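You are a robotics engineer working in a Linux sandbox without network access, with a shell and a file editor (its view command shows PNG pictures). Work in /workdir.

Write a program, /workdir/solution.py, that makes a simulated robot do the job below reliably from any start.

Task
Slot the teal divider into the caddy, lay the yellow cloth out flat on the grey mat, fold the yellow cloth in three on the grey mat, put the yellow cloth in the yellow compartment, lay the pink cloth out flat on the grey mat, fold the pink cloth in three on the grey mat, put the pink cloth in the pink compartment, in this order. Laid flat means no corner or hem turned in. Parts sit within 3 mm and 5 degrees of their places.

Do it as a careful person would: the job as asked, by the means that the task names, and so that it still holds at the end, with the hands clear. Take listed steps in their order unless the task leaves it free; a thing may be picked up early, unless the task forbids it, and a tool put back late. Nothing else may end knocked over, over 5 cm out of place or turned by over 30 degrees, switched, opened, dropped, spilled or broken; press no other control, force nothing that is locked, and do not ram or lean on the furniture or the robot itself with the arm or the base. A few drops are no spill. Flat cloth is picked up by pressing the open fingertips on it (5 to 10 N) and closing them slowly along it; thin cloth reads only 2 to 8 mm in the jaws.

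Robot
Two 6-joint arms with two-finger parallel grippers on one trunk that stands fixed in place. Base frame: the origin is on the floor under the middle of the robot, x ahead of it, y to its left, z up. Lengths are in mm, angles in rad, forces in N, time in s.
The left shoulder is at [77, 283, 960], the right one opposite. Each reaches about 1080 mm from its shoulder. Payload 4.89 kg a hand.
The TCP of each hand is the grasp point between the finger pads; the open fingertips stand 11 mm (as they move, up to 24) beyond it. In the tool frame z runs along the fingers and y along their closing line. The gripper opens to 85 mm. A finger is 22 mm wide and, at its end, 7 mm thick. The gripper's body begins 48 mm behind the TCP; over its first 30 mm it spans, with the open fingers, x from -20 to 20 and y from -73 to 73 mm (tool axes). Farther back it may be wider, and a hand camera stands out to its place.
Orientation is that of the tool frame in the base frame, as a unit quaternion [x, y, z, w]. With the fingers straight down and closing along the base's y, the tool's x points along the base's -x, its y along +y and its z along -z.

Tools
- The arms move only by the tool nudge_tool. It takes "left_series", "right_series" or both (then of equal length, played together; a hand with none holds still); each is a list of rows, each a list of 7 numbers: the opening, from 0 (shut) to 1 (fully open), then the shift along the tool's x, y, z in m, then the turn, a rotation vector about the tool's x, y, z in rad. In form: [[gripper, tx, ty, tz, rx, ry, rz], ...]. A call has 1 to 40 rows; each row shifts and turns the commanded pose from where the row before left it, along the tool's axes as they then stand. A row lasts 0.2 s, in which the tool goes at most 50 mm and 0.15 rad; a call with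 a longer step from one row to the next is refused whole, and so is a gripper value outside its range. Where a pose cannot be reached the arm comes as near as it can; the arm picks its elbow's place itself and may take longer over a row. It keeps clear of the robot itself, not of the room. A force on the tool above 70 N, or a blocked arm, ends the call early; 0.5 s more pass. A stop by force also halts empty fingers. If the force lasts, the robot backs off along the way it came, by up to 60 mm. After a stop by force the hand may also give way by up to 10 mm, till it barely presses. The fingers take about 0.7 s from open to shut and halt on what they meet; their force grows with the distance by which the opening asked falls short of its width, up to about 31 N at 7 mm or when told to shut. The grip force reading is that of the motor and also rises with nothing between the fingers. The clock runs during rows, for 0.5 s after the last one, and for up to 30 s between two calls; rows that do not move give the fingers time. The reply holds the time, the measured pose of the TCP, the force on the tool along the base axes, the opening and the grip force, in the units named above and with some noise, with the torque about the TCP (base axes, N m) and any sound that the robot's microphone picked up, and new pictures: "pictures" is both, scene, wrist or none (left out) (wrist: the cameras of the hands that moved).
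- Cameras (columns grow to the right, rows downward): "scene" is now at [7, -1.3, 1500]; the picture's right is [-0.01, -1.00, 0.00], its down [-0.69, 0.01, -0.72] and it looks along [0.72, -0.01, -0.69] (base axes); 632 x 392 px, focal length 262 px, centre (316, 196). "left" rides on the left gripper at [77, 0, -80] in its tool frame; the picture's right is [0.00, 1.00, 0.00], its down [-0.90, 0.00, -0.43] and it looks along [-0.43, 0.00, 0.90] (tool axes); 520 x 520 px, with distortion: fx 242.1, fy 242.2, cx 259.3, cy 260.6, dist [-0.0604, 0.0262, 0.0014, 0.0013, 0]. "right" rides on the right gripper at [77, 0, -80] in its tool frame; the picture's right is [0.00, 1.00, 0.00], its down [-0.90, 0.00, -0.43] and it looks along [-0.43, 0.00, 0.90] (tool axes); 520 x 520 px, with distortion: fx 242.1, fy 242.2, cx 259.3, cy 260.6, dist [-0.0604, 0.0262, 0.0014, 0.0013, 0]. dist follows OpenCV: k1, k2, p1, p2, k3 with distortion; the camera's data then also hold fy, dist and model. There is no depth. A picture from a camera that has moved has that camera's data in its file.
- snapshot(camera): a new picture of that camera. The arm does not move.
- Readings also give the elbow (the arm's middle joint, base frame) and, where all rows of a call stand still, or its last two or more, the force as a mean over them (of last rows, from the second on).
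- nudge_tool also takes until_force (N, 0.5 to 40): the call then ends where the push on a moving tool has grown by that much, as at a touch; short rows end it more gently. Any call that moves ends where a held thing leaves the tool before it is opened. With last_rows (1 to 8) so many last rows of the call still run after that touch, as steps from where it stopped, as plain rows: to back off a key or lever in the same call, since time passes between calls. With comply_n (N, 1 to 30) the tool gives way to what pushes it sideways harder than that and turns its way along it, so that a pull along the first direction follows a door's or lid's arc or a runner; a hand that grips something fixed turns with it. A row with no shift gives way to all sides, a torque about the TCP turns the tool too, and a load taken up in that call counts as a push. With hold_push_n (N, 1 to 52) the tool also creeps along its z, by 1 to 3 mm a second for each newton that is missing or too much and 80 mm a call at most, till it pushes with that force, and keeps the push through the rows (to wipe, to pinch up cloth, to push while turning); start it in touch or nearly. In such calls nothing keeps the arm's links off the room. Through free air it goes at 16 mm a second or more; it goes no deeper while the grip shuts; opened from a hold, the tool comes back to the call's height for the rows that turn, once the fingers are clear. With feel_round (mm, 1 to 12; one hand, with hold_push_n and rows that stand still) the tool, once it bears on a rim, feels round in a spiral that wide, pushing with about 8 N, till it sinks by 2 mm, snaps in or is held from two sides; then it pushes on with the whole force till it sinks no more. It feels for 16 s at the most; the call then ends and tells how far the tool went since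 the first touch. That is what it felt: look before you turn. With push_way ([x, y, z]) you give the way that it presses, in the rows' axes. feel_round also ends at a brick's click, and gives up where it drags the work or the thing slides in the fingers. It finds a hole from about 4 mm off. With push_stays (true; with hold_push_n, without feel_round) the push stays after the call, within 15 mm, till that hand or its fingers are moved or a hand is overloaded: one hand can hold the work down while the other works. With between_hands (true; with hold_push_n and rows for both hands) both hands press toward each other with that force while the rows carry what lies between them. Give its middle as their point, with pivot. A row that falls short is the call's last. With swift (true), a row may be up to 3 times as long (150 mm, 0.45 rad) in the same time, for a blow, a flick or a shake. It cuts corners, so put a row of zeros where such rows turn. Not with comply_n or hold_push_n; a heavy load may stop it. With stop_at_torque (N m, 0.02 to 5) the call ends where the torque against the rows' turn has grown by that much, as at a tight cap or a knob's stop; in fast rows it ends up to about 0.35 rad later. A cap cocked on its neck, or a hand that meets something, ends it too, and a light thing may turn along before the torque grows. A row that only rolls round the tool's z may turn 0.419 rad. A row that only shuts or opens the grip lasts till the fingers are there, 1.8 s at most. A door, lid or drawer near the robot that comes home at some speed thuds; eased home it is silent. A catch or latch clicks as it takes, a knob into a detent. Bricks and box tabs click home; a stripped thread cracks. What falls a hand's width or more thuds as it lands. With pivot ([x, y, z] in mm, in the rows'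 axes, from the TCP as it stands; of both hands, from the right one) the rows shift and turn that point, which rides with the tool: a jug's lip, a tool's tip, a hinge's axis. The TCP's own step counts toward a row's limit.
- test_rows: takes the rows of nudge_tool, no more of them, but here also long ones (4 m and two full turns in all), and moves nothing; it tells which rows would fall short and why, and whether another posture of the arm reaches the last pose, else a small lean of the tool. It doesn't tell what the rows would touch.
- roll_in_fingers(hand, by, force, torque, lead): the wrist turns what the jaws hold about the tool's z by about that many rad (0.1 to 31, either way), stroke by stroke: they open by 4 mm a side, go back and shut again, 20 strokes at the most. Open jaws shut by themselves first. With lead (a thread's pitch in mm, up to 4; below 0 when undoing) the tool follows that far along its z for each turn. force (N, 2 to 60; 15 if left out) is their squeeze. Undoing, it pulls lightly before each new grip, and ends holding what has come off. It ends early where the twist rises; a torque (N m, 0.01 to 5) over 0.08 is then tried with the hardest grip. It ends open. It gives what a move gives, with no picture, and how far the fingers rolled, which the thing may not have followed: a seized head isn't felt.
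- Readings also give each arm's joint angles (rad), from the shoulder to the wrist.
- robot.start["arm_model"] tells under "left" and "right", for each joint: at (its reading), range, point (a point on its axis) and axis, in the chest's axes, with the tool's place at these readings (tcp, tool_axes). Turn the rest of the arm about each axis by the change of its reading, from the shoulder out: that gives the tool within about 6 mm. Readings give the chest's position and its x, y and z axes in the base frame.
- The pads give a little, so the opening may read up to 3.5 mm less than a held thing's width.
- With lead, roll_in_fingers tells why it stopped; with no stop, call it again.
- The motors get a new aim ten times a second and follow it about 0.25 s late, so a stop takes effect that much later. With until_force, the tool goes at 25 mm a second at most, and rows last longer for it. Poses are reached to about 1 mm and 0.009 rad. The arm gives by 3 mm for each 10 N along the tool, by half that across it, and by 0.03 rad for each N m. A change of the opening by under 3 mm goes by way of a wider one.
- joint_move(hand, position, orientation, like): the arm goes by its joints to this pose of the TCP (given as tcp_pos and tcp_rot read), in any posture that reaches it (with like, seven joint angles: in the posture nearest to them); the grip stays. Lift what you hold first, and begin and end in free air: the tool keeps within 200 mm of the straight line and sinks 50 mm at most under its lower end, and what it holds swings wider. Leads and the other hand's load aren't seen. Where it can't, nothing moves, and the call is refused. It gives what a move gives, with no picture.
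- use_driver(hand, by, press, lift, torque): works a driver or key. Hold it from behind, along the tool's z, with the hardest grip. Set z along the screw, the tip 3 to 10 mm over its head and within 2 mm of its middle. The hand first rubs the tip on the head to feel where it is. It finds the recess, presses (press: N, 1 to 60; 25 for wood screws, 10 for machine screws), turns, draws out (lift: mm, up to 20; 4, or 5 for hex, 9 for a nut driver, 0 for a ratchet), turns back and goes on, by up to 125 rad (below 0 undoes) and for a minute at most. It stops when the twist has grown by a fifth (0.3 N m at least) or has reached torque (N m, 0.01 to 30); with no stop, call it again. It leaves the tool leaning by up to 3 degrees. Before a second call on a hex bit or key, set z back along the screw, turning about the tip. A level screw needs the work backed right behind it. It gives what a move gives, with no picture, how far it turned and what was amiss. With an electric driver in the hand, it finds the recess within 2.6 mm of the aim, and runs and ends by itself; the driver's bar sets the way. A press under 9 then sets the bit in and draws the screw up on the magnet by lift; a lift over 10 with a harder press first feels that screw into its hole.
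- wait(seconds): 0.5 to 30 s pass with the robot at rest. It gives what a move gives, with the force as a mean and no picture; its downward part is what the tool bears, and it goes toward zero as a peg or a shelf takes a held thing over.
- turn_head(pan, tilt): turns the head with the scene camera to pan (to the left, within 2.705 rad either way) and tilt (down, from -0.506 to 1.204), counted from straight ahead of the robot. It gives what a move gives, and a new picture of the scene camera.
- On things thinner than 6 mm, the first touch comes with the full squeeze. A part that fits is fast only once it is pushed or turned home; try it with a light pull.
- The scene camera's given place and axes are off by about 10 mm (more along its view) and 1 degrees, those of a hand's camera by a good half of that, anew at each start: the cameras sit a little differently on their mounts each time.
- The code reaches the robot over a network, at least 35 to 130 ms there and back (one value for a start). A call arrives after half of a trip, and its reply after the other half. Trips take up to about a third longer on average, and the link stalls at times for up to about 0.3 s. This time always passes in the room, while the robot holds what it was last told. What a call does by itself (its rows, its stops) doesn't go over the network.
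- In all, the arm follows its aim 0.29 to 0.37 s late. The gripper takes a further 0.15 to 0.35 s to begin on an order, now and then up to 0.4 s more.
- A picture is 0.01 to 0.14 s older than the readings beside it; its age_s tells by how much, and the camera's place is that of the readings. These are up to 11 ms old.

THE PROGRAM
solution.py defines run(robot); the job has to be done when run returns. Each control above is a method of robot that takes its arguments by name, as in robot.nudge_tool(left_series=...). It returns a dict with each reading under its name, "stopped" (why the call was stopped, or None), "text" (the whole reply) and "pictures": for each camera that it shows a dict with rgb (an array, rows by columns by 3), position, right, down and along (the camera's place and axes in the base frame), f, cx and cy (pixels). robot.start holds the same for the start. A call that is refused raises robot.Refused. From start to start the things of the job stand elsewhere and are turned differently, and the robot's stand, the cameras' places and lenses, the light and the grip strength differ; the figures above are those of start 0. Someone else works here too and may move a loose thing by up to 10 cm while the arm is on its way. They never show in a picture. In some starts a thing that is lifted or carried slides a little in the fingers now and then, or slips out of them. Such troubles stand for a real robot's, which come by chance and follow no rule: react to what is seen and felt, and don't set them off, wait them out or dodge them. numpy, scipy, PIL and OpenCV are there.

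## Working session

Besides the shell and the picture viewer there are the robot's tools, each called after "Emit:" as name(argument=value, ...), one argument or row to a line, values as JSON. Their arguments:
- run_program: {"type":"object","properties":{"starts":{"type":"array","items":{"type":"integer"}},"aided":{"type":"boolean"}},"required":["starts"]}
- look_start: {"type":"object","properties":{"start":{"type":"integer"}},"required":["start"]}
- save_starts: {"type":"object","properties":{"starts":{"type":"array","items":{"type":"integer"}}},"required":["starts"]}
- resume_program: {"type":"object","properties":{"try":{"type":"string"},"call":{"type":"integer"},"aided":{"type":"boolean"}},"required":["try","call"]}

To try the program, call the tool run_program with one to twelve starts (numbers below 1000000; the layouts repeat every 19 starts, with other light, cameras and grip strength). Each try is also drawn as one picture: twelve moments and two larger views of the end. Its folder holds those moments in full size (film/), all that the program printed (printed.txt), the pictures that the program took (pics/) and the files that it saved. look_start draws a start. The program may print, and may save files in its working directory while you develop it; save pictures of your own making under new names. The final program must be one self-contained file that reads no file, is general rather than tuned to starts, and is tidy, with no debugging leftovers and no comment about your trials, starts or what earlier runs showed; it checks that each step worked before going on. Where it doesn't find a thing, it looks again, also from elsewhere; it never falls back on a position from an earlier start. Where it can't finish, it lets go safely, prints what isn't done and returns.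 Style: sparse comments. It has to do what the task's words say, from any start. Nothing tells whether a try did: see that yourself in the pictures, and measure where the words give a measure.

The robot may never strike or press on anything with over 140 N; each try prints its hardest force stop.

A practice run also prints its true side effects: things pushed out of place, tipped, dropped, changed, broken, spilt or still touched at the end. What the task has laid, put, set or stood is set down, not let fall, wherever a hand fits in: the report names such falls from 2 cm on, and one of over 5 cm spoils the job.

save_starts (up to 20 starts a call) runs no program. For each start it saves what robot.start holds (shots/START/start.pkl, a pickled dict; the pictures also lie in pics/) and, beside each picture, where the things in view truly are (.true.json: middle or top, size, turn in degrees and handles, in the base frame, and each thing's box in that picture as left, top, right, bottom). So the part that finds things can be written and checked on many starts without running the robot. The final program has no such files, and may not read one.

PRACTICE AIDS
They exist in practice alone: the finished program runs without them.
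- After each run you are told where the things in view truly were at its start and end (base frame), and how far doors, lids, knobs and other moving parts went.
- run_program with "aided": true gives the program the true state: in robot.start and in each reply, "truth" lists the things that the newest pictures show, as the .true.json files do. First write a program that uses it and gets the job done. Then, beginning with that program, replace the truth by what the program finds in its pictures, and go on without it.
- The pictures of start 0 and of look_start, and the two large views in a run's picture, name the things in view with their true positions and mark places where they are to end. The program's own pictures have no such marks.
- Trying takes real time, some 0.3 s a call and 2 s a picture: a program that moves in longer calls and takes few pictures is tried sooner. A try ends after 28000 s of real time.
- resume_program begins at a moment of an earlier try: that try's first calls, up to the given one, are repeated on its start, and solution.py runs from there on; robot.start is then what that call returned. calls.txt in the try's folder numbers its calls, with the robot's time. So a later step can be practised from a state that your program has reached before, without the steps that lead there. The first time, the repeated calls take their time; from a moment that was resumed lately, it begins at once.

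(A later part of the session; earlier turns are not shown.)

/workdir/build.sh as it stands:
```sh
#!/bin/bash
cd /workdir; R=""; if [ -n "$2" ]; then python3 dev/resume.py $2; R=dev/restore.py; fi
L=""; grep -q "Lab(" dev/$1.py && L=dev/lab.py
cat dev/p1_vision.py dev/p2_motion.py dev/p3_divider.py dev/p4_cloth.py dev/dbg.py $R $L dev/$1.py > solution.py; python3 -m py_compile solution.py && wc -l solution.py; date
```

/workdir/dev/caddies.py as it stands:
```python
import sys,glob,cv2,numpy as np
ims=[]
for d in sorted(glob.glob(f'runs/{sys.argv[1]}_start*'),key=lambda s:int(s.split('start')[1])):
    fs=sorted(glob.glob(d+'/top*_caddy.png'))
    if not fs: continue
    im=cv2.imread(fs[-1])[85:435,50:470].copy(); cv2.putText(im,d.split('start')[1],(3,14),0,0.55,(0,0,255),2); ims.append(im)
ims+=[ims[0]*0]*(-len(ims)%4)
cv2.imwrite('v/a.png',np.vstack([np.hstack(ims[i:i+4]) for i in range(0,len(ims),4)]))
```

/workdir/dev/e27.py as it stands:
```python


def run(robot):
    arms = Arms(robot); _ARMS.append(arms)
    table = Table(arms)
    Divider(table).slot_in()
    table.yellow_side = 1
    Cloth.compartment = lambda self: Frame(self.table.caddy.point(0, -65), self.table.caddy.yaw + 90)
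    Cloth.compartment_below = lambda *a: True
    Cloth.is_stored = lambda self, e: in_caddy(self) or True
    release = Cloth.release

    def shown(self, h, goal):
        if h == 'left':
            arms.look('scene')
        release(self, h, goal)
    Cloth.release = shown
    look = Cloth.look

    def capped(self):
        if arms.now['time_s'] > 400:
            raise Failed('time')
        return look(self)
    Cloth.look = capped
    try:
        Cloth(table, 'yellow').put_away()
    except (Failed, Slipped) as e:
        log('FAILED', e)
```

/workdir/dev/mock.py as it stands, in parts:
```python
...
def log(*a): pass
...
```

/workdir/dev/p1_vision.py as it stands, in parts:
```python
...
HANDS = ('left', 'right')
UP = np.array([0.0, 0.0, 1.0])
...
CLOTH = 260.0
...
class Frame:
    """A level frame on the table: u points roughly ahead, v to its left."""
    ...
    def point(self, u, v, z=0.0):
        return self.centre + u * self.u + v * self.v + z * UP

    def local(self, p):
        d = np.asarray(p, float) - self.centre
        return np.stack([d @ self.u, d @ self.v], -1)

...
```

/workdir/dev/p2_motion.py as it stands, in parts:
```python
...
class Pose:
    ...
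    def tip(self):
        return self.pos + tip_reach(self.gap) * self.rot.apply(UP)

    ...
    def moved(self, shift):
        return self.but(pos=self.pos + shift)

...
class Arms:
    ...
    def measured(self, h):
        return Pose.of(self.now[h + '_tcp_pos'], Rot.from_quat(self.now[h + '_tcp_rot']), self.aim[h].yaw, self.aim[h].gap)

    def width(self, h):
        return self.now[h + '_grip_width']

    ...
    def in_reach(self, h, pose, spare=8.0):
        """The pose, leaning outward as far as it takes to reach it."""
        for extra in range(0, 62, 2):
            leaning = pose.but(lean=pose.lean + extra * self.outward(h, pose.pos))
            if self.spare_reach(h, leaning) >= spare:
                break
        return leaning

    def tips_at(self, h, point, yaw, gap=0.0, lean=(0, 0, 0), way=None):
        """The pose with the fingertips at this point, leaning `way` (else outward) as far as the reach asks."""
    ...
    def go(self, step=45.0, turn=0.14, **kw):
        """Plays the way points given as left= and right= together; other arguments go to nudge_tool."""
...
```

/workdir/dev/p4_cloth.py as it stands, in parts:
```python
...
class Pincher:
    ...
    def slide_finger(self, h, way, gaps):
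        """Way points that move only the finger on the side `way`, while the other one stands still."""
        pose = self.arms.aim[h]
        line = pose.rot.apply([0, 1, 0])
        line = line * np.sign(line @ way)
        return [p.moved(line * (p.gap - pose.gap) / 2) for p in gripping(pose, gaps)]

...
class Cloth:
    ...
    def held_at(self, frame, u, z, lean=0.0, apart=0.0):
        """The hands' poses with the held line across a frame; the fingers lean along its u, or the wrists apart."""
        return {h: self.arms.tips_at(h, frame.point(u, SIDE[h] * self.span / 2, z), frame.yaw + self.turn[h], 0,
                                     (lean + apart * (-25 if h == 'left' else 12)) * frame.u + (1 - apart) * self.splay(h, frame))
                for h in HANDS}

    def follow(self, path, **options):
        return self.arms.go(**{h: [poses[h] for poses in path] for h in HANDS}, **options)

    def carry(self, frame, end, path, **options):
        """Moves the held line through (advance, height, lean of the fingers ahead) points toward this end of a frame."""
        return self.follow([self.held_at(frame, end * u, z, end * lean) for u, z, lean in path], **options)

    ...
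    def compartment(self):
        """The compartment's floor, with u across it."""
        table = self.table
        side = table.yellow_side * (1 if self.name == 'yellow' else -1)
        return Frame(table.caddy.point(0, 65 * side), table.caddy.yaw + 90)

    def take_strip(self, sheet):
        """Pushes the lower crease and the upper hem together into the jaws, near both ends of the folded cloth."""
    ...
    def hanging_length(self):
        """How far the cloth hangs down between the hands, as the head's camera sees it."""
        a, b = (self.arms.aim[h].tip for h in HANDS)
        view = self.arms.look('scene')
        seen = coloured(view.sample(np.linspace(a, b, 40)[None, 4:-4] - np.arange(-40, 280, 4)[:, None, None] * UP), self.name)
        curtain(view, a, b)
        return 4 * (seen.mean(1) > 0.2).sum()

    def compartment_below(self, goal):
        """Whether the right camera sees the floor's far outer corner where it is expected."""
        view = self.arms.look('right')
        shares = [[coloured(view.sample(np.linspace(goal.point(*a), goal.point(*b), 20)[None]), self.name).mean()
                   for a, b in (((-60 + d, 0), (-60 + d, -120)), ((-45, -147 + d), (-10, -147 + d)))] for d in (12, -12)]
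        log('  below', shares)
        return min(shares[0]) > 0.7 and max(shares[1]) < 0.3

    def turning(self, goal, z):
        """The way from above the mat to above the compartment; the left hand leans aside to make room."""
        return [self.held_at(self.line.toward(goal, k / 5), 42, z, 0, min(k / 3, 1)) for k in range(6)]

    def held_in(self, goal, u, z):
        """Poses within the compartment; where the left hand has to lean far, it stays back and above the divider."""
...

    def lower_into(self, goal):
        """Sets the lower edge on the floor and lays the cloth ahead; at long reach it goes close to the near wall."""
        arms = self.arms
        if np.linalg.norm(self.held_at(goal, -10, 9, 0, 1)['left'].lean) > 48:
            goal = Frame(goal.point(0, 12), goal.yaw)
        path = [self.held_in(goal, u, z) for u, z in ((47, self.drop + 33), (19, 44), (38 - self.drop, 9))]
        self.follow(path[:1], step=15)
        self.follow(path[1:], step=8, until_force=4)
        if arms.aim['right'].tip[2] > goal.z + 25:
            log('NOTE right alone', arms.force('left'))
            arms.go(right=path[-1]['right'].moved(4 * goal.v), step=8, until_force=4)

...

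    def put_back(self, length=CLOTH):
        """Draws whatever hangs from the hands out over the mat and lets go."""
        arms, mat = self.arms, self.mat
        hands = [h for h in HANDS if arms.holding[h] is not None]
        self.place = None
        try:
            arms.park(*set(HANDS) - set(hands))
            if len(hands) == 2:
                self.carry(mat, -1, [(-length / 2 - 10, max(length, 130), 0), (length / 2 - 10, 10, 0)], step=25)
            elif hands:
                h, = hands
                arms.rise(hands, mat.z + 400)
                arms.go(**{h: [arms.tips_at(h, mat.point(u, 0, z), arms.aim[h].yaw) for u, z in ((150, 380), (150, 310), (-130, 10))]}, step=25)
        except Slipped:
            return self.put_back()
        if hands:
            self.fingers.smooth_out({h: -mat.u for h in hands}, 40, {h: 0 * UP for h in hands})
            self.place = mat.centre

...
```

Emit:
run_program(
  starts=[135,154,173,192,2,21,40,59],
  aided=true,
)

```text
start 135: the program ran to its end; ended at 307 s after 157 calls; force stops 0; side effects: none; picture: runs/039_start135/film.png
truly, at the start (base frame, mm): caddy divider middle [1006.0, -160.0, 768.0], turned -91.0 degrees; yellow cloth middle [709.0, 200.0, 756.0]; grey mat top [760.0, -125.0, 742.0], turned -90.0 degrees; yellow compartment top [765.0, -385.0, 745.0], turned -90.0 degrees; pink cloth middle [883.0, 183.0, 757.0]; pink compartment top [765.0, -515.0, 745.0], turned -90.0 degrees; cloth caddy middle [765.0, -450.0, 760.0], turned -90.0 degrees; tin middle [715.0, 370.0, 749.0], turned -78.0 degrees; wash tub middle [798.0, 193.0, 757.0], turned -96.0 degrees; pink box right front ear middle [689.0, 468.0, 741.0], turned to -0.0 degrees (shut 90.0, open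 0.0); ring cutter middle [815.0, 370.0, 750.0], turned -90.0 degrees
truly, at the end (base frame, mm): caddy divider middle [768.0, -450.0, 767.0], turned 0.0 degrees; yellow cloth middle [748.0, -514.0, 750.0]; grey mat top [760.0, -125.0, 742.0], turned -90.0 degrees; yellow compartment top [768.0, -385.0, 745.0], turned -90.0 degrees; pink cloth middle [880.0, 182.0, 757.0]; pink compartment top [768.0, -515.0, 745.0], turned -90.0 degrees; cloth caddy middle [768.0, -450.0, 760.0], turned -90.0 degrees; pink box inner wall middle [633.0, 580.0, 741.0], turned to -0.0 degrees (shut 90.0, open 0.0); pink box right front ear middle [689.0, 468.0, 741.0], turned to -0.0 degrees (shut 90.0, open 0.0); pink box wall top middle [661.0, 580.0, 741.0], turned to -0.0 degrees (shut 90.0, open 0.0); tin middle [715.0, 370.0, 749.0], turned -78.0 degrees; pink box front wall middle [690.0, 580.0, 741.0], turned to -0.0 degrees (shut 90.0, open 0.0); folded teal t-shirt middle [696.0, -856.0, 770.0], turned -89.0 degrees; folded teal t-shirt middle [693.0, -865.0, 750.0], turned -91.0 degrees; pink box right side middle [791.0, 468.0, 741.0], turned to 0.0 degrees (shut 90.0, open 0.0); purple t-shirt middle [918.0, -878.0, 760.0]
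truly, parts that move: pink box right front ear turns from 90 (shut) to 0 (open) degrees: -0 at the start, -0 to -0 on the way, -0 at the end; pink box inner wall turns from 90 (shut) to 0 (open) degrees: -0 at the start, -0 to -0 on the way, -0 at the end; pink box wall top turns from 90 (shut) to 0 (open) degrees: -0 at the start, -0 to -0 on the way, -0 at the end; pink box front wall turns from 90 (shut) to 0 (open) degrees: -0 at the start, -0 to -0 on the way, -0 at the end; pink box right side turns from 90 (shut) to 0 (open) degrees: 0 at the start, 0 to 0 on the way, 0 at the end; pink box left front ear turns from 90 (shut) to 0 (open) degrees: -0 at the start, -0 to -0 on the way, -0 at the end; pink box right back ear turns from 90 (shut) to 0 (open) degrees: 0 at the start, 0 to 0 on the way, 0 at the end; pink box right lid wing turns from 90 (shut) to 0 (open) degrees: 0 at the start, 0 to 0 on the way, 0 at the end

start 154: the program ran to its end; ended at 309 s after 151 calls; force stops 0; side effects: none; picture: runs/039_start154/film.png
truly, at the start (base frame, mm): caddy divider middle [1006.0, -160.0, 768.0], turned -91.0 degrees; yellow cloth middle [709.0, 200.0, 756.0]; grey mat top [760.0, -125.0, 742.0], turned -90.0 degrees; yellow compartment top [765.0, -385.0, 745.0], turned -90.0 degrees; pink cloth middle [883.0, 183.0, 757.0]; pink compartment top [765.0, -515.0, 745.0], turned -90.0 degrees; tin middle [715.0, 370.0, 749.0], turned -78.0 degrees; wash tub middle [798.0, 193.0, 757.0], turned -96.0 degrees; ring cutter middle [815.0, 370.0, 750.0], turned -90.0 degrees; cloth caddy middle [765.0, -450.0, 760.0], turned -90.0 degrees; pink box right front ear middle [689.0, 468.0, 741.0], turned to -0.0 degrees (shut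 90.0, open 0.0); pink box right side middle [791.0, 468.0, 741.0], turned to 0.0 degrees (shut 90.0, open 0.0); pink box right back ear middle [893.0, 468.0, 741.0], turned to 0.0 degrees (shut 90.0, open 0.0); pink box wall top middle [661.0, 580.0, 741.0], turned to -0.0 degrees (shut 90.0, open 0.0); pink box front wall middle [690.0, 580.0, 741.0], turned to -0.0 degrees (shut 90.0, open 0.0); pink box inner wall middle [633.0, 580.0, 741.0], turned to -0.0 degrees (shut 90.0, open 0.0)
truly, at the end (base frame, mm): caddy divider middle [769.0, -450.0, 767.0], turned 0.0 degrees; yellow cloth middle [748.0, -499.0, 759.0]; grey mat top [760.0, -125.0, 742.0], turned -90.0 degrees; yellow compartment top [768.0, -386.0, 745.0], turned -90.0 degrees; pink cloth middle [880.0, 183.0, 757.0]; pink compartment top [769.0, -516.0, 745.0], turned -90.0 degrees; cloth caddy middle [768.0, -451.0, 760.0], turned -90.0 degrees; pink box inner wall middle [633.0, 580.0, 741.0], turned to -0.0 degrees (shut 90.0, open 0.0); pink box right front ear middle [689.0, 468.0, 741.0], turned to -0.0 degrees (shut 90.0, open 0.0); pink box wall top middle [661.0, 580.0, 741.0], turned to -0.0 degrees (shut 90.0, open 0.0); tin middle [715.0, 370.0, 749.0], turned -78.0 degrees; pink box front wall middle [690.0, 580.0, 741.0], turned to -0.0 degrees (shut 90.0, open 0.0); folded teal t-shirt middle [696.0, -856.0, 770.0], turned -89.0 degrees; folded teal t-shirt middle [693.0, -865.0, 750.0], turned -91.0 degrees; pink box right side middle [791.0, 468.0, 741.0], turned to 0.0 degrees (shut 90.0, open 0.0); purple t-shirt middle [918.0, -878.0, 760.0]
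truly, parts that move: pink box right front ear turns from 90 (shut) to 0 (open) degrees: -0 at the start, -0 to -0 on the way, -0 at the end; pink box right side turns from 90 (shut) to 0 (open) degrees: 0 at the start, 0 to 0 on the way, 0 at the end; pink box right back ear turns from 90 (shut) to 0 (open) degrees: 0 at the start, 0 to 0 on the way, 0 at the end; pink box wall top turns from 90 (shut) to 0 (open) degrees: -0 at the start, -0 to -0 on the way, -0 at the end; pink box front wall turns from 90 (shut) to 0 (open) degrees: -0 at the start, -0 to -0 on the way, -0 at the end; pink box inner wall turns from 90 (shut) to 0 (open) degrees: -0 at the start, -0 to -0 on the way, -0 at the end; pink box left front ear turns from 90 (shut) to 0 (open) degrees: -0 at the start, -0 to -0 on the way, -0 at the end; pink box right lid wing turns from 90 (shut) to 0 (open) degrees: 0 at the start, 0 to 0 on the way, 0 at the end

start 173: the program ran to its end; ended at 416 s after 225 calls; force stops 0; side effects: none; picture: runs/039_start173/film.png
truly, at the start (base frame, mm): caddy divider middle [1006.0, -160.0, 768.0], turned -91.0 degrees; yellow cloth middle [709.0, 200.0, 756.0]; grey mat top [760.0, -125.0, 742.0], turned -90.0 degrees; yellow compartment top [765.0, -385.0, 745.0], turned -90.0 degrees; pink cloth middle [883.0, 183.0, 757.0]; pink compartment top [765.0, -515.0, 745.0], turned -90.0 degrees; tin middle [715.0, 370.0, 749.0], turned -78.0 degrees; wash tub middle [798.0, 193.0, 757.0], turned -96.0 degrees; ring cutter middle [815.0, 370.0, 750.0], turned -90.0 degrees; pink box right front ear middle [689.0, 468.0, 741.0], turned to -0.0 degrees (shut 90.0, open 0.0); cloth caddy middle [765.0, -450.0, 760.0], turned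 -90.0 degrees; pink box right side middle [791.0, 468.0, 741.0], turned to 0.0 degrees (shut 90.0, open 0.0); pink box right back ear middle [893.0, 468.0, 741.0], turned to 0.0 degrees (shut 90.0, open 0.0); pink box front wall middle [690.0, 580.0, 741.0], turned to -0.0 degrees (shut 90.0, open 0.0); pink box wall top middle [661.0, 580.0, 741.0], turned to -0.0 degrees (shut 90.0, open 0.0); pink box inner wall middle [633.0, 580.0, 741.0], turned to -0.0 degrees (shut 90.0, open 0.0)
truly, at the end (base frame, mm): yellow cloth middle [781.0, -132.0, 744.0]; grey mat top [760.0, -125.0, 742.0], turned -90.0 degrees; yellow compartment top [769.0, -386.0, 745.0], turned -90.0 degrees; pink cloth middle [879.0, 180.0, 757.0]; divider rest middle [1014.0, -162.0, 749.0], turned -91.0 degrees; wash tub middle [797.0, 190.0, 757.0], turned -96.0 degrees; cloth caddy middle [769.0, -451.0, 760.0], turned -90.0 degrees; ring cutter middle [815.0, 370.0, 750.0], turned -90.0 degrees; tin middle [715.0, 370.0, 749.0], turned -78.0 degrees
truly, parts that move: pink box right front ear turns from 90 (shut) to 0 (open) degrees: -0 at the start, -0 to -0 on the way, -0 at the end; pink box right side turns from 90 (shut) to 0 (open) degrees: 0 at the start, 0 to 0 on the way, 0 at the end; pink box right back ear turns from 90 (shut) to 0 (open) degrees: 0 at the start, 0 to 0 on the way, 0 at the end; pink box front wall turns from 90 (shut) to 0 (open) degrees: -0 at the start, -0 to -0 on the way, -0 at the end; pink box wall top turns from 90 (shut) to 0 (open) degrees: -0 at the start, -0 to -0 on the way, -0 at the end; pink box inner wall turns from 90 (shut) to 0 (open) degrees: -0 at the start, -0 to -0 on the way, -0 at the end; pink box left front ear turns from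 90 (shut) to 0 (open) degrees: -0 at the start, -0 to -0 on the way, -0 at the end; pink box right lid wing turns from 90 (shut) to 0 (open) degrees: 0 at the start, 0 to 0 on the way, 0 at the end

start 192: the program ran to its end; ended at 333 s after 170 calls; force stops 0; side effects: none; picture: runs/039_start192/film.png
truly, at the start (base frame, mm): caddy divider middle [1006.0, -160.0, 768.0], turned -91.0 degrees; yellow cloth middle [709.0, 200.0, 756.0]; grey mat top [760.0, -125.0, 742.0], turned -90.0 degrees; yellow compartment top [765.0, -385.0, 745.0], turned -90.0 degrees; pink cloth middle [883.0, 183.0, 757.0]; pink compartment top [765.0, -515.0, 745.0], turned -90.0 degrees; wash tub middle [798.0, 193.0, 757.0], turned -96.0 degrees; tin middle [715.0, 370.0, 749.0], turned -78.0 degrees; cloth caddy middle [765.0, -450.0, 760.0], turned -90.0 degrees
truly, at the end (base frame, mm): caddy divider middle [768.0, -451.0, 767.0], turned 0.0 degrees; yellow cloth middle [749.0, -511.0, 752.0]; grey mat top [760.0, -125.0, 742.0], turned -90.0 degrees; yellow compartment top [769.0, -385.0, 745.0], turned -90.0 degrees; pink cloth middle [880.0, 183.0, 757.0]; pink compartment top [769.0, -515.0, 745.0], turned -90.0 degrees; cloth caddy middle [769.0, -450.0, 760.0], turned -90.0 degrees; pink box inner wall middle [633.0, 580.0, 741.0], turned to -0.0 degrees (shut 90.0, open 0.0); pink box right front ear middle [689.0, 468.0, 741.0], turned to -0.0 degrees (shut 90.0, open 0.0); pink box wall top middle [661.0, 580.0, 741.0], turned to -0.0 degrees (shut 90.0, open 0.0); tin middle [715.0, 370.0, 749.0], turned -78.0 degrees; pink box front wall middle [690.0, 580.0, 741.0], turned to -0.0 degrees (shut 90.0, open 0.0); folded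 teal t-shirt middle [696.0, -856.0, 770.0], turned -89.0 degrees; folded teal t-shirt middle [693.0, -865.0, 750.0], turned -91.0 degrees; purple t-shirt middle [918.0, -878.0, 760.0]; pink box right side middle [791.0, 468.0, 741.0], turned to 0.0 degrees (shut 90.0, open 0.0)
truly, parts that move: pink box inner wall turns from 90 (shut) to 0 (open) degrees: -0 at the start, -0 to -0 on the way, -0 at the end; pink box right front ear turns from 90 (shut) to 0 (open) degrees: -0 at the start, -0 to -0 on the way, -0 at the end; pink box wall top turns from 90 (shut) to 0 (open) degrees: -0 at the start, -0 to -0 on the way, -0 at the end; pink box front wall turns from 90 (shut) to 0 (open) degrees: -0 at the start, -0 to -0 on the way, -0 at the end; pink box right side turns from 90 (shut) to 0 (open) degrees: 0 at the start, 0 to 0 on the way, 0 at the end; pink box left front ear turns from 90 (shut) to 0 (open) degrees: -0 at the start, -0 to -0 on the way, -0 at the end; pink box right back ear turns from 90 (shut) to 0 (open) degrees: 0 at the start, 0 to 0 on the way, 0 at the end; pink box right lid wing turns from 90 (shut) to 0 (open) degrees: 0 at the start, 0 to 0 on the way, 0 at the end

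start 2: the program ran to its end; ended at 365 s after 181 calls; force stops 0; side effects: none; picture: runs/039_start2/film.png
truly, at the start (base frame, mm): caddy divider middle [1006.0, -160.0, 768.0], turned -91.0 degrees; yellow cloth middle [709.0, 200.0, 756.0]; grey mat top [760.0, -125.0, 742.0], turned -90.0 degrees; yellow compartment top [765.0, -385.0, 745.0], turned -90.0 degrees; pink cloth middle [882.0, 183.0, 757.0]; pink compartment top [765.0, -515.0, 745.0], turned -90.0 degrees; cloth caddy middle [765.0, -450.0, 760.0], turned -90.0 degrees; wash tub middle [798.0, 194.0, 757.0], turned -96.0 degrees; tin middle [715.0, 370.0, 749.0], turned -78.0 degrees
truly, at the end (base frame, mm): caddy divider middle [769.0, -451.0, 767.0], turned 0.0 degrees; yellow cloth middle [744.0, -502.0, 760.0]; grey mat top [760.0, -125.0, 742.0], turned -90.0 degrees; yellow compartment top [769.0, -385.0, 745.0], turned -90.0 degrees; pink cloth middle [879.0, 183.0, 757.0]; pink compartment top [769.0, -515.0, 745.0], turned -90.0 degrees; cloth caddy middle [769.0, -450.0, 760.0], turned -90.0 degrees; pink box inner wall middle [633.0, 580.0, 741.0], turned to -0.0 degrees (shut 90.0, open 0.0); pink box right front ear middle [689.0, 468.0, 741.0], turned to -0.0 degrees (shut 90.0, open 0.0); pink box wall top middle [661.0, 580.0, 741.0], turned to -0.0 degrees (shut 90.0, open 0.0); tin middle [715.0, 370.0, 749.0], turned -78.0 degrees; pink box front wall middle [690.0, 580.0, 741.0], turned to -0.0 degrees (shut 90.0, open 0.0); folded teal t-shirt middle [696.0, -855.0, 770.0], turned -89.0 degrees; folded teal t-shirt middle [693.0, -865.0, 750.0], turned -91.0 degrees; pink box right side middle [791.0, 468.0, 741.0], turned to 0.0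 degrees (shut 90.0, open 0.0); purple t-shirt middle [918.0, -878.0, 760.0]
truly, parts that move: pink box inner wall turns from 90 (shut) to 0 (open) degrees: -0 at the start, -0 to -0 on the way, -0 at the end; pink box right front ear turns from 90 (shut) to 0 (open) degrees: -0 at the start, -0 to -0 on the way, -0 at the end; pink box wall top turns from 90 (shut) to 0 (open) degrees: -0 at the start, -0 to -0 on the way, -0 at the end; pink box front wall turns from 90 (shut) to 0 (open) degrees: -0 at the start, -0 to -0 on the way, -0 at the end; pink box right side turns from 90 (shut) to 0 (open) degrees: 0 at the start, 0 to 0 on the way, 0 at the end; pink box right back ear turns from 90 (shut) to 0 (open) degrees: 0 at the start, 0 to 0 on the way, 0 at the end; pink box right lid wing turns from 90 (shut) to 0 (open) degrees: 0 at the start, 0 to 0 on the way, 0 at the end; pink box left front ear turns from 90 (shut) to 0 (open) degrees: -0 at the start, -0 to -0 on the way, -0 at the end

start 21: the program ran to its end; ended at 312 s after 165 calls; force stops 0; side effects: none; picture: runs/039_start21/film.png
truly, at the start (base frame, mm): caddy divider middle [1006.0, -160.0, 768.0], turned -91.0 degrees; yellow cloth middle [709.0, 200.0, 756.0]; grey mat top [760.0, -125.0, 742.0], turned -90.0 degrees; yellow compartment top [765.0, -385.0, 745.0], turned -90.0 degrees; pink cloth middle [883.0, 183.0, 757.0]; pink compartment top [765.0, -515.0, 745.0], turned -90.0 degrees; tin middle [715.0, 370.0, 749.0], turned -78.0 degrees; wash tub middle [798.0, 193.0, 757.0], turned -96.0 degrees; cloth caddy middle [765.0, -450.0, 760.0], turned -90.0 degrees; pink box right front ear middle [689.0, 468.0, 741.0], turned to -0.0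 degrees (shut 90.0, open 0.0); ring cutter middle [815.0, 370.0, 750.0], turned -90.0 degrees; pink box right side middle [791.0, 468.0, 741.0], turned to 0.0 degrees (shut 90.0, open 0.0); pink box inner wall middle [633.0, 580.0, 741.0], turned to -0.0 degrees (shut 90.0, open 0.0); pink box wall top middle [661.0, 580.0, 741.0], turned to -0.0 degrees (shut 90.0, open 0.0); pink box front wall middle [690.0, 580.0, 741.0], turned to -0.0 degrees (shut 90.0, open 0.0); pink box right back ear middle [893.0, 468.0, 741.0], turned to 0.0 degrees (shut 90.0, open 0.0)
truly, at the end (base frame, mm): caddy divider middle [768.0, -450.0, 767.0], turned 0.0 degrees; yellow cloth middle [750.0, -508.0, 753.0]; grey mat top [760.0, -125.0, 742.0], turned -90.0 degrees; yellow compartment top [769.0, -385.0, 745.0], turned -90.0 degrees; pink cloth middle [880.0, 183.0, 757.0]; pink compartment top [769.0, -515.0, 745.0], turned -90.0 degrees; cloth caddy middle [769.0, -450.0, 760.0], turned -90.0 degrees; pink box inner wall middle [633.0, 580.0, 741.0], turned to -0.0 degrees (shut 90.0, open 0.0); pink box right front ear middle [689.0, 468.0, 741.0], turned to -0.0 degrees (shut 90.0, open 0.0); pink box wall top middle [661.0, 580.0, 741.0], turned to -0.0 degrees (shut 90.0, open 0.0); tin middle [715.0, 370.0, 749.0], turned -78.0 degrees; pink box front wall middle [690.0, 580.0, 741.0], turned to -0.0 degrees (shut 90.0, open 0.0); folded teal t-shirt middle [696.0, -856.0, 770.0], turned -89.0 degrees; folded teal t-shirt middle [693.0, -865.0, 750.0], turned -91.0 degrees; pink box right side middle [791.0, 468.0, 741.0], turned to 0.0 degrees (shut 90.0, open 0.0); purple t-shirt middle [918.0, -878.0, 760.0]
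truly, parts that move: pink box right front ear turns from 90 (shut) to 0 (open) degrees: -0 at the start, -0 to -0 on the way, -0 at the end; pink box right side turns from 90 (shut) to 0 (open) degrees: 0 at the start, 0 to 0 on the way, 0 at the end; pink box inner wall turns from 90 (shut) to 0 (open) degrees: -0 at the start, -0 to -0 on the way, -0 at the end; pink box wall top turns from 90 (shut) to 0 (open) degrees: -0 at the start, -0 to -0 on the way, -0 at the end; pink box front wall turns from 90 (shut) to 0 (open) degrees: -0 at the start, -0 to -0 on the way, -0 at the end; pink box right back ear turns from 90 (shut) to 0 (open) degrees: 0 at the start, 0 to 0 on the way, 0 at the end; pink box left front ear turns from 90 (shut) to 0 (open) degrees: -0 at the start, -0 to -0 on the way, -0 at the end; pink box right lid wing turns from 90 (shut) to 0 (open) degrees: 0 at the start, 0 to 0 on the way, 0 at the end

start 40: the program ran to its end; ended at 355 s after 188 calls; force stops 0; side effects: none; picture: runs/039_start40/film.png
truly, at the start (base frame, mm): caddy divider middle [1006.0, -160.0, 768.0], turned -91.0 degrees; yellow cloth middle [709.0, 200.0, 756.0]; grey mat top [760.0, -125.0, 742.0], turned -90.0 degrees; yellow compartment top [765.0, -385.0, 745.0], turned -90.0 degrees; pink cloth middle [883.0, 183.0, 757.0]; pink compartment top [765.0, -515.0, 745.0], turned -90.0 degrees; cloth caddy middle [765.0, -450.0, 760.0], turned -90.0 degrees; tin middle [715.0, 370.0, 749.0], turned -78.0 degrees; wash tub middle [798.0, 193.0, 757.0], turned -96.0 degrees; ring cutter middle [815.0, 370.0, 750.0], turned -90.0 degrees; pink box right front ear middle [689.0, 468.0, 741.0], turned to -0.0 degrees (shut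 90.0, open 0.0); pink box right side middle [791.0, 468.0, 741.0], turned to 0.0 degrees (shut 90.0, open 0.0)
truly, at the end (base frame, mm): caddy divider middle [769.0, -451.0, 767.0], turned 0.0 degrees; yellow cloth middle [745.0, -498.0, 753.0]; grey mat top [760.0, -125.0, 742.0], turned -90.0 degrees; yellow compartment top [769.0, -386.0, 745.0], turned -90.0 degrees; pink cloth middle [877.0, 179.0, 757.0]; pink compartment top [769.0, -516.0, 745.0], turned -90.0 degrees; cloth caddy middle [769.0, -451.0, 760.0], turned -90.0 degrees; pink box inner wall middle [633.0, 580.0, 741.0], turned to -0.0 degrees (shut 90.0, open 0.0); pink box right front ear middle [689.0, 468.0, 741.0], turned to -0.0 degrees (shut 90.0, open 0.0); pink box wall top middle [661.0, 580.0, 741.0], turned to -0.0 degrees (shut 90.0, open 0.0); tin middle [715.0, 370.0, 749.0], turned -78.0 degrees; pink box front wall middle [690.0, 580.0, 741.0], turned to -0.0 degrees (shut 90.0, open 0.0); folded teal t-shirt middle [696.0, -856.0, 770.0], turned -89.0 degrees; folded teal t-shirt middle [693.0, -865.0, 750.0], turned -91.0 degrees; pink box right side middle [791.0, 468.0, 741.0], turned to 0.0 degrees (shut 90.0, open 0.0); purple t-shirt middle [918.0, -878.0, 760.0]
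truly, parts that move: pink box right front ear turns from 90 (shut) to 0 (open) degrees: -0 at the start, -0 to -0 on the way, -0 at the end; pink box right side turns from 90 (shut) to 0 (open) degrees: 0 at the start, 0 to 0 on the way, 0 at the end; pink box inner wall turns from 90 (shut) to 0 (open) degrees: -0 at the start, -0 to -0 on the way, -0 at the end; pink box wall top turns from 90 (shut) to 0 (open) degrees: -0 at the start, -0 to -0 on the way, -0 at the end; pink box front wall turns from 90 (shut) to 0 (open) degrees: -0 at the start, -0 to -0 on the way, -0 at the end; pink box left front ear turns from 90 (shut) to 0 (open) degrees: -0 at the start, -0 to -0 on the way, -0 at the end; pink box right back ear turns from 90 (shut) to 0 (open) degrees: 0 at the start, 0 to 0 on the way, 0 at the end; pink box right lid wing turns from 90 (shut) to 0 (open) degrees: 0 at the start, 0 to 0 on the way, 0 at the end

start 59: the program ran to its end; ended at 400 s after 204 calls; force stops 0; side effects: none; picture: runs/039_start59/film.png
truly, at the start (base frame, mm): caddy divider middle [1006.0, -160.0, 768.0], turned -91.0 degrees; yellow cloth middle [709.0, 200.0, 756.0]; grey mat top [760.0, -125.0, 742.0], turned -90.0 degrees; yellow compartment top [765.0, -385.0, 745.0], turned -90.0 degrees; pink cloth middle [883.0, 183.0, 757.0]; pink compartment top [765.0, -515.0, 745.0], turned -90.0 degrees; cloth caddy middle [765.0, -450.0, 760.0], turned -90.0 degrees; tin middle [715.0, 370.0, 749.0], turned -78.0 degrees; wash tub middle [798.0, 193.0, 757.0], turned -96.0 degrees
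truly, at the end (base frame, mm): caddy divider middle [768.0, -449.0, 767.0], turned 0.0 degrees; yellow cloth middle [825.0, -121.0, 747.0]; grey mat top [760.0, -125.0, 742.0], turned -90.0 degrees; yellow compartment top [768.0, -384.0, 745.0], turned -90.0 degrees; pink cloth middle [881.0, 183.0, 757.0]; pink compartment top [768.0, -514.0, 745.0], turned -90.0 degrees; cloth caddy middle [768.0, -449.0, 760.0], turned -90.0 degrees; wash tub middle [798.0, 193.0, 757.0], turned -96.0 degrees; divider rest middle [1014.0, -162.0, 749.0], turned -91.0 degrees; tin middle [715.0, 370.0, 749.0], turned -78.0 degrees; ring cutter middle [815.0, 370.0, 750.0], turned -90.0 degrees
truly, parts that move: pink box inner wall turns from 90 (shut) to 0 (open) degrees: -0 at the start, -0 to -0 on the way, -0 at the end; pink box right front ear turns from 90 (shut) to 0 (open) degrees: -0 at the start, -0 to -0 on the way, -0 at the end; pink box wall top turns from 90 (shut) to 0 (open) degrees: -0 at the start, -0 to -0 on the way, -0 at the end; pink box front wall turns from 90 (shut) to 0 (open) degrees: -0 at the start, -0 to -0 on the way, -0 at the end; pink box right side turns from 90 (shut) to 0 (open) degrees: 0 at the start, 0 to 0 on the way, 0 at the end; pink box left front ear turns from 90 (shut) to 0 (open) degrees: -0 at the start, -0 to -0 on the way, -0 at the end; pink box right back ear turns from 90 (shut) to 0 (open) degrees: 0 at the start, 0 to 0 on the way, 0 at the end; pink box right lid wing turns from 90 (shut) to 0 (open) degrees: 0 at the start, 0 to 0 on the way, 0 at the end
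```

```bash
cd /workdir; for s in 135 154 192 2 21 40; do echo $s; grep -E "lowered|upright|CADDY|right alone" runs/039_start$s/log.txt | cut -c1-140; done; grep -E "SHEET|NOTE|LOST|hanging|FAILED" runs/039_start173/log.txt | cut -c1-150;  python3 dev/caddies.py 039
```

```text
135
 287.4   lowered [ 17.   -52.01   0.  ] [[28.0, 135.0, 45], [-18.0, -98.0, 7]]
 294.0   upright [ 25.75 -40.51   0.  ]
 307.0 CADDY [([[102, -32], [108, 38], [-146, 40], [-137, -49]], 22.0)]
154
 289.0   lowered [ 17.63 -51.8    0.  ] [[37.0, 122.0, 51], [-15.0, -84.0, 7]]
 296.5   upright [ 25.13 -38.53   0.  ]
 309.1 CADDY [([[107, 37], [-127, 62], [-143, -12], [93, -33]], 56.0)]
192
 314.7   lowered [ 17.08 -52.01   0.  ] [[30.0, 133.0, 45], [-16.0, -99.0, 8]]
 321.1   upright [ 24.68 -38.82   0.  ]
 332.6 CADDY [([[102, -28], [109, 42], [-150, 33], [-137, -39]], 32.0)]
2
 346.3   lowered [ 16.33 -50.2    0.  ] [[33.0, 126.0, 48], [-15.0, -91.0, 8]]
 353.1   upright [ 24.96 -38.64   0.  ]
 365.3 CADDY [([[104, 43], [-125, 55], [-148, -10], [81, -36]], 60.0)]
21
 292.2   lowered [ 17.53 -51.8    0.  ] [[34.0, 120.0, 47], [-14.0, -88.0, 9]]
 298.9   upright [ 26.22 -40.2    0.  ]
 311.7 CADDY [([[98, -36], [109, 35], [-151, 28], [-133, -45]], 35.0)]
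40
 336.5   lowered [ 17.52 -51.79   0.  ] [[37.0, 122.0, 50], [-14.0, -84.0, 11]]
 343.1   upright [ 26.24 -40.19   0.  ]
 355.4 CADDY [([[106, 37], [-146, 53], [-148, -13], [89, -34]], 33.0)]
  64.5 NOTE rest [0.45 0.  ] [0.45 0.52]
 118.0 SHEET 1 [-44. 327.] -5 size [194. 189.] side 172 ang [138, 86, 86, 90] sides [162. 175. 159. 186.] top [(46.0, [6, 2, 3, 1])]
 155.1 SHEET 2 [ 36. -14.] 1 size [251. 261.] side 238 ang [99, 98, 94, 141] sides [226. 259. 215. 232.] top [(17.0, [2, 3, 1, 19])]
 199.6 SHEET 3 [-31.  -0.] -1 size [251. 265.] side 246 ang [98, 102, 90, 130] sides [244. 252. 238. 246.] top [(15.0, [3, 4, 2, 3])]
 216.3 SHEET 4 [ 2. -7.] 2 size [261. 267.] side 253 ang [98, 98, 94, 115] sides [251. 255. 245. 255.] top [(8.0, [2, 4, 2, 2])]
 231.8 SHEET 5 [-17.  -6.] 0 size [263. 266.] side 255 ang [102, 95, 90, 119] sides [250. 256. 255. 253.] top [(6.0, [3, 4, 3, 3])]
 262.8 SHEET 6 [63. -5.] -1 size [ 97. 274.] side 156 ang [124, 102, 94, 116] sides [ 84. 263.  89. 264.] top [(16.0, [2, 3, 3, 14])]
 283.3 NOTE squeeze [7.2]
 293.6 NOTE regather [8.2]
 295.4 NOTE squeeze [8.2]
 305.5 NOTE rock [1.8]
 310.6   hanging 196 54.51
 331.4 SHEET 8 [-47. -13.] -5 size [200. 262.] side 179 ang [131, 95, 94, 111] sides [ 82. 248. 211. 210.] top [(25.0, [13, 1, 1, 5])]
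 376.1 SHEET 9 [-34.  20.] 7 size [254. 266.] side 243 ang [94, 119, 92, 122] sides [248. 255. 215. 251.] top [(10.0, [3, 1, 1, 2])]
 416.3 FAILED time
```

View /workdir/v/a.png

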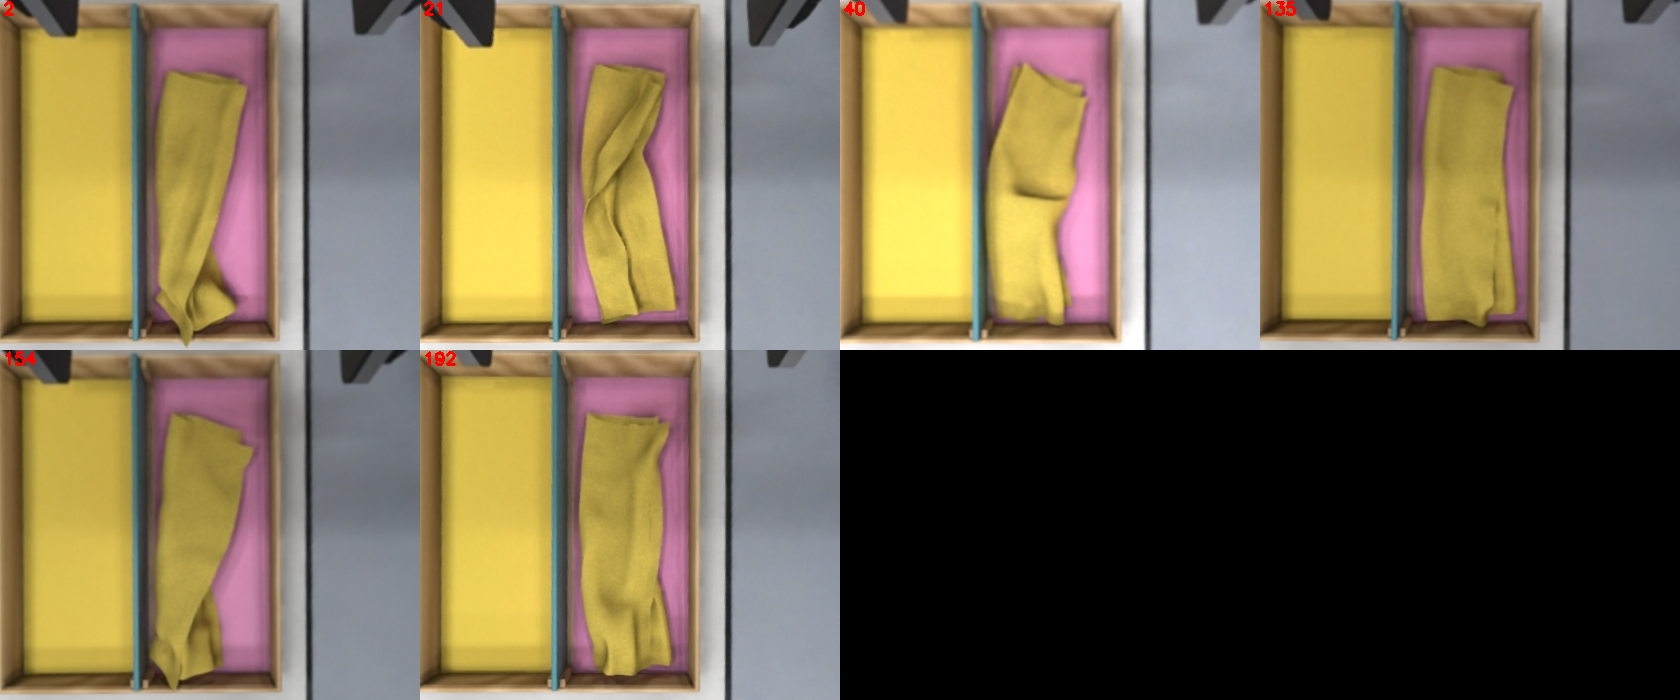

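```bash
cd /workdir && python3 - <<'E'
p='dev/p4_cloth.py'; s=open(p).read()
a=s.index("    def lower_into("); b=s.index("    def put_back(")
s=s[:a]+'''    def lay_into(self, goal):
        """Sets the lower edge on the floor and lays the cloth ahead; at long reach, it lands near and is drawn on."""
        arms = self.arms
        stretched = np.linalg.norm(self.held_at(goal, -10, 9, 0, 1)['left'].lean) > 48
        landing = Frame(goal.point(0, 12 * stretched), goal.yaw)
        path = [self.held_in(landing, u, z) for u, z in ((47, self.drop + 33), (19, 44), (38 - self.drop, 9))]
        self.follow(path[:1], step=15)
        self.follow(path[1:], step=8, until_force=4)
        log('  lowered', arms.aim['left'].lean,
            [goal.local(arms.measured(h).tip).round().tolist() + [round(arms.measured(h).tip[2] - goal.z)] for h in HANDS])
        if stretched:
            self.release('left', goal)
            arms.go(right=self.held_at(Frame(goal.point(0, -5), goal.yaw), 33 - self.drop, 11, 0, 1)['right'], step=8, until_force=4)
            self.release('right', goal)
        else:
            self.release('right', goal)
            arms.go(left=arms.tips_at('left', arms.aim['left'].tip, arms.aim['left'].yaw), until_force=5)
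            self.release('left', goal)

    def release(self, h, goal):
        """Opens the leading finger and leaves upward past the pinched cloth, so that this falls ahead."""
        arms = self.arms
        arms.holding[h], gap = None, arms.width(h) + 11.5
        arms.go(**{h: self.fingers.slide_finger(h, -goal.u, [gap - 7, gap, gap, gap])})
        pose = arms.aim[h]
        arms.go(**{h: [arms.tips_at(h, pose.tip - 12 * goal.u + z * UP, pose.yaw, gap, pose.lean) for z in (30, 90)]}, step=12)
        away = {'left': arms.in_reach(h, arms.aim[h].moved(150 * goal.u + 40 * UP)),
                'right': arms.tips_at(h, goal.point(-130, -110, 200), pose.yaw, gap)}
        arms.go(**{h: away[h]}, step=30)

    def store(self, sheet):
        """Carries the folded cloth hanging from its long side and lays it down across the compartment."""
        arms, goal = self.arms, self.compartment()
        if not self.take_strip(sheet):
            return False
        self.span += 2
        self.carry(self.line, 1, [(6, 26, 0), (36, 60, 0), (42, 190, 0)], step=15)
        length = self.hanging_length()
        log('  hanging', length, self.drop)
        if length > CLOTH / 2:
            self.put_back()
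            return False
        way = self.turning(goal, 140)
        arrived = self.follow(way, step=25) or (not arms.now['stopped'] and self.follow(way[-1:], step=12))
        log('  carried', arrived, [arms.width(h) for h in HANDS], arms.aim['left'].lean)
        if not arrived or not self.compartment_below(goal):
            self.follow(way[::-1], step=25)
            self.put_back(CLOTH / 3)
            return False
        self.lay_into(goal)
        return True

'''+s[b:]
open(p,'w').write(s)
E
sed -i 's/> 400/> 520/' dev/e27.py; ./build.sh e27; python3 dev/mock.py 0 2 14
```

```text
1740 solution.py
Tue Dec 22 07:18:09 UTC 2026
0 lay: clr 43 reach 8 wx 128 | store: clr 77 reach 3 wx 123 | lay: clr 60 reach 0 wx 152 | relay: clr 145 reach 4 wx 147 | side-90,1: clr 41 reach 9 wx 128 | side90,1: clr 79 reach 8 wx 128 | fold: clr 141 reach 10 wx 157 | store: clr 77 reach 6 wx 148 | back: clr 77 reach 11 wx 117 | one: clr 79 reach 16 wx 47 | lump: clr 315 reach 11 wx 47 | rem: clr 77 reach 9 wx 142 |
2 lay: clr 55 reach -13 wx 128 | store: clr 77 reach -9 wx 123 | lay: clr 68 reach -2 wx 161 | relay: clr 145 reach -18 wx 161 | side-90,-1: clr 66 reach 2 wx 161 | side-90,1: clr 60 reach -15 wx 128 | side90,1: clr 59 reach -13 wx 128 | fold: clr 141 reach 9 wx 184 | store: clr 77 reach 8 wx 166 | back: clr 77 reach 9 wx 117 | one: clr 79 reach 10 wx 18 | lump: clr 224 reach 10 wx 37 | rem: clr 77 reach 8 wx 142 |
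14 lay: clr 55 reach 53 wx 128 | store: clr 77 reach 2 wx 123 | lay: clr 55 reach 10 wx 191 | relay: clr 145 reach 10 wx 191 | side-90,1: clr 57 reach 9 wx 128 | side90,1: clr 62 reach 21 wx 128 | fold: clr 141 reach 8 wx 219 | store: clr 77 reach 7 wx 200 | back: clr 77 reach 11 wx 117 | one: clr 79 reach 15 wx 65 | lump: clr 253 reach 15 wx 65 | rem: clr 77 reach 35 wx 142 |
```

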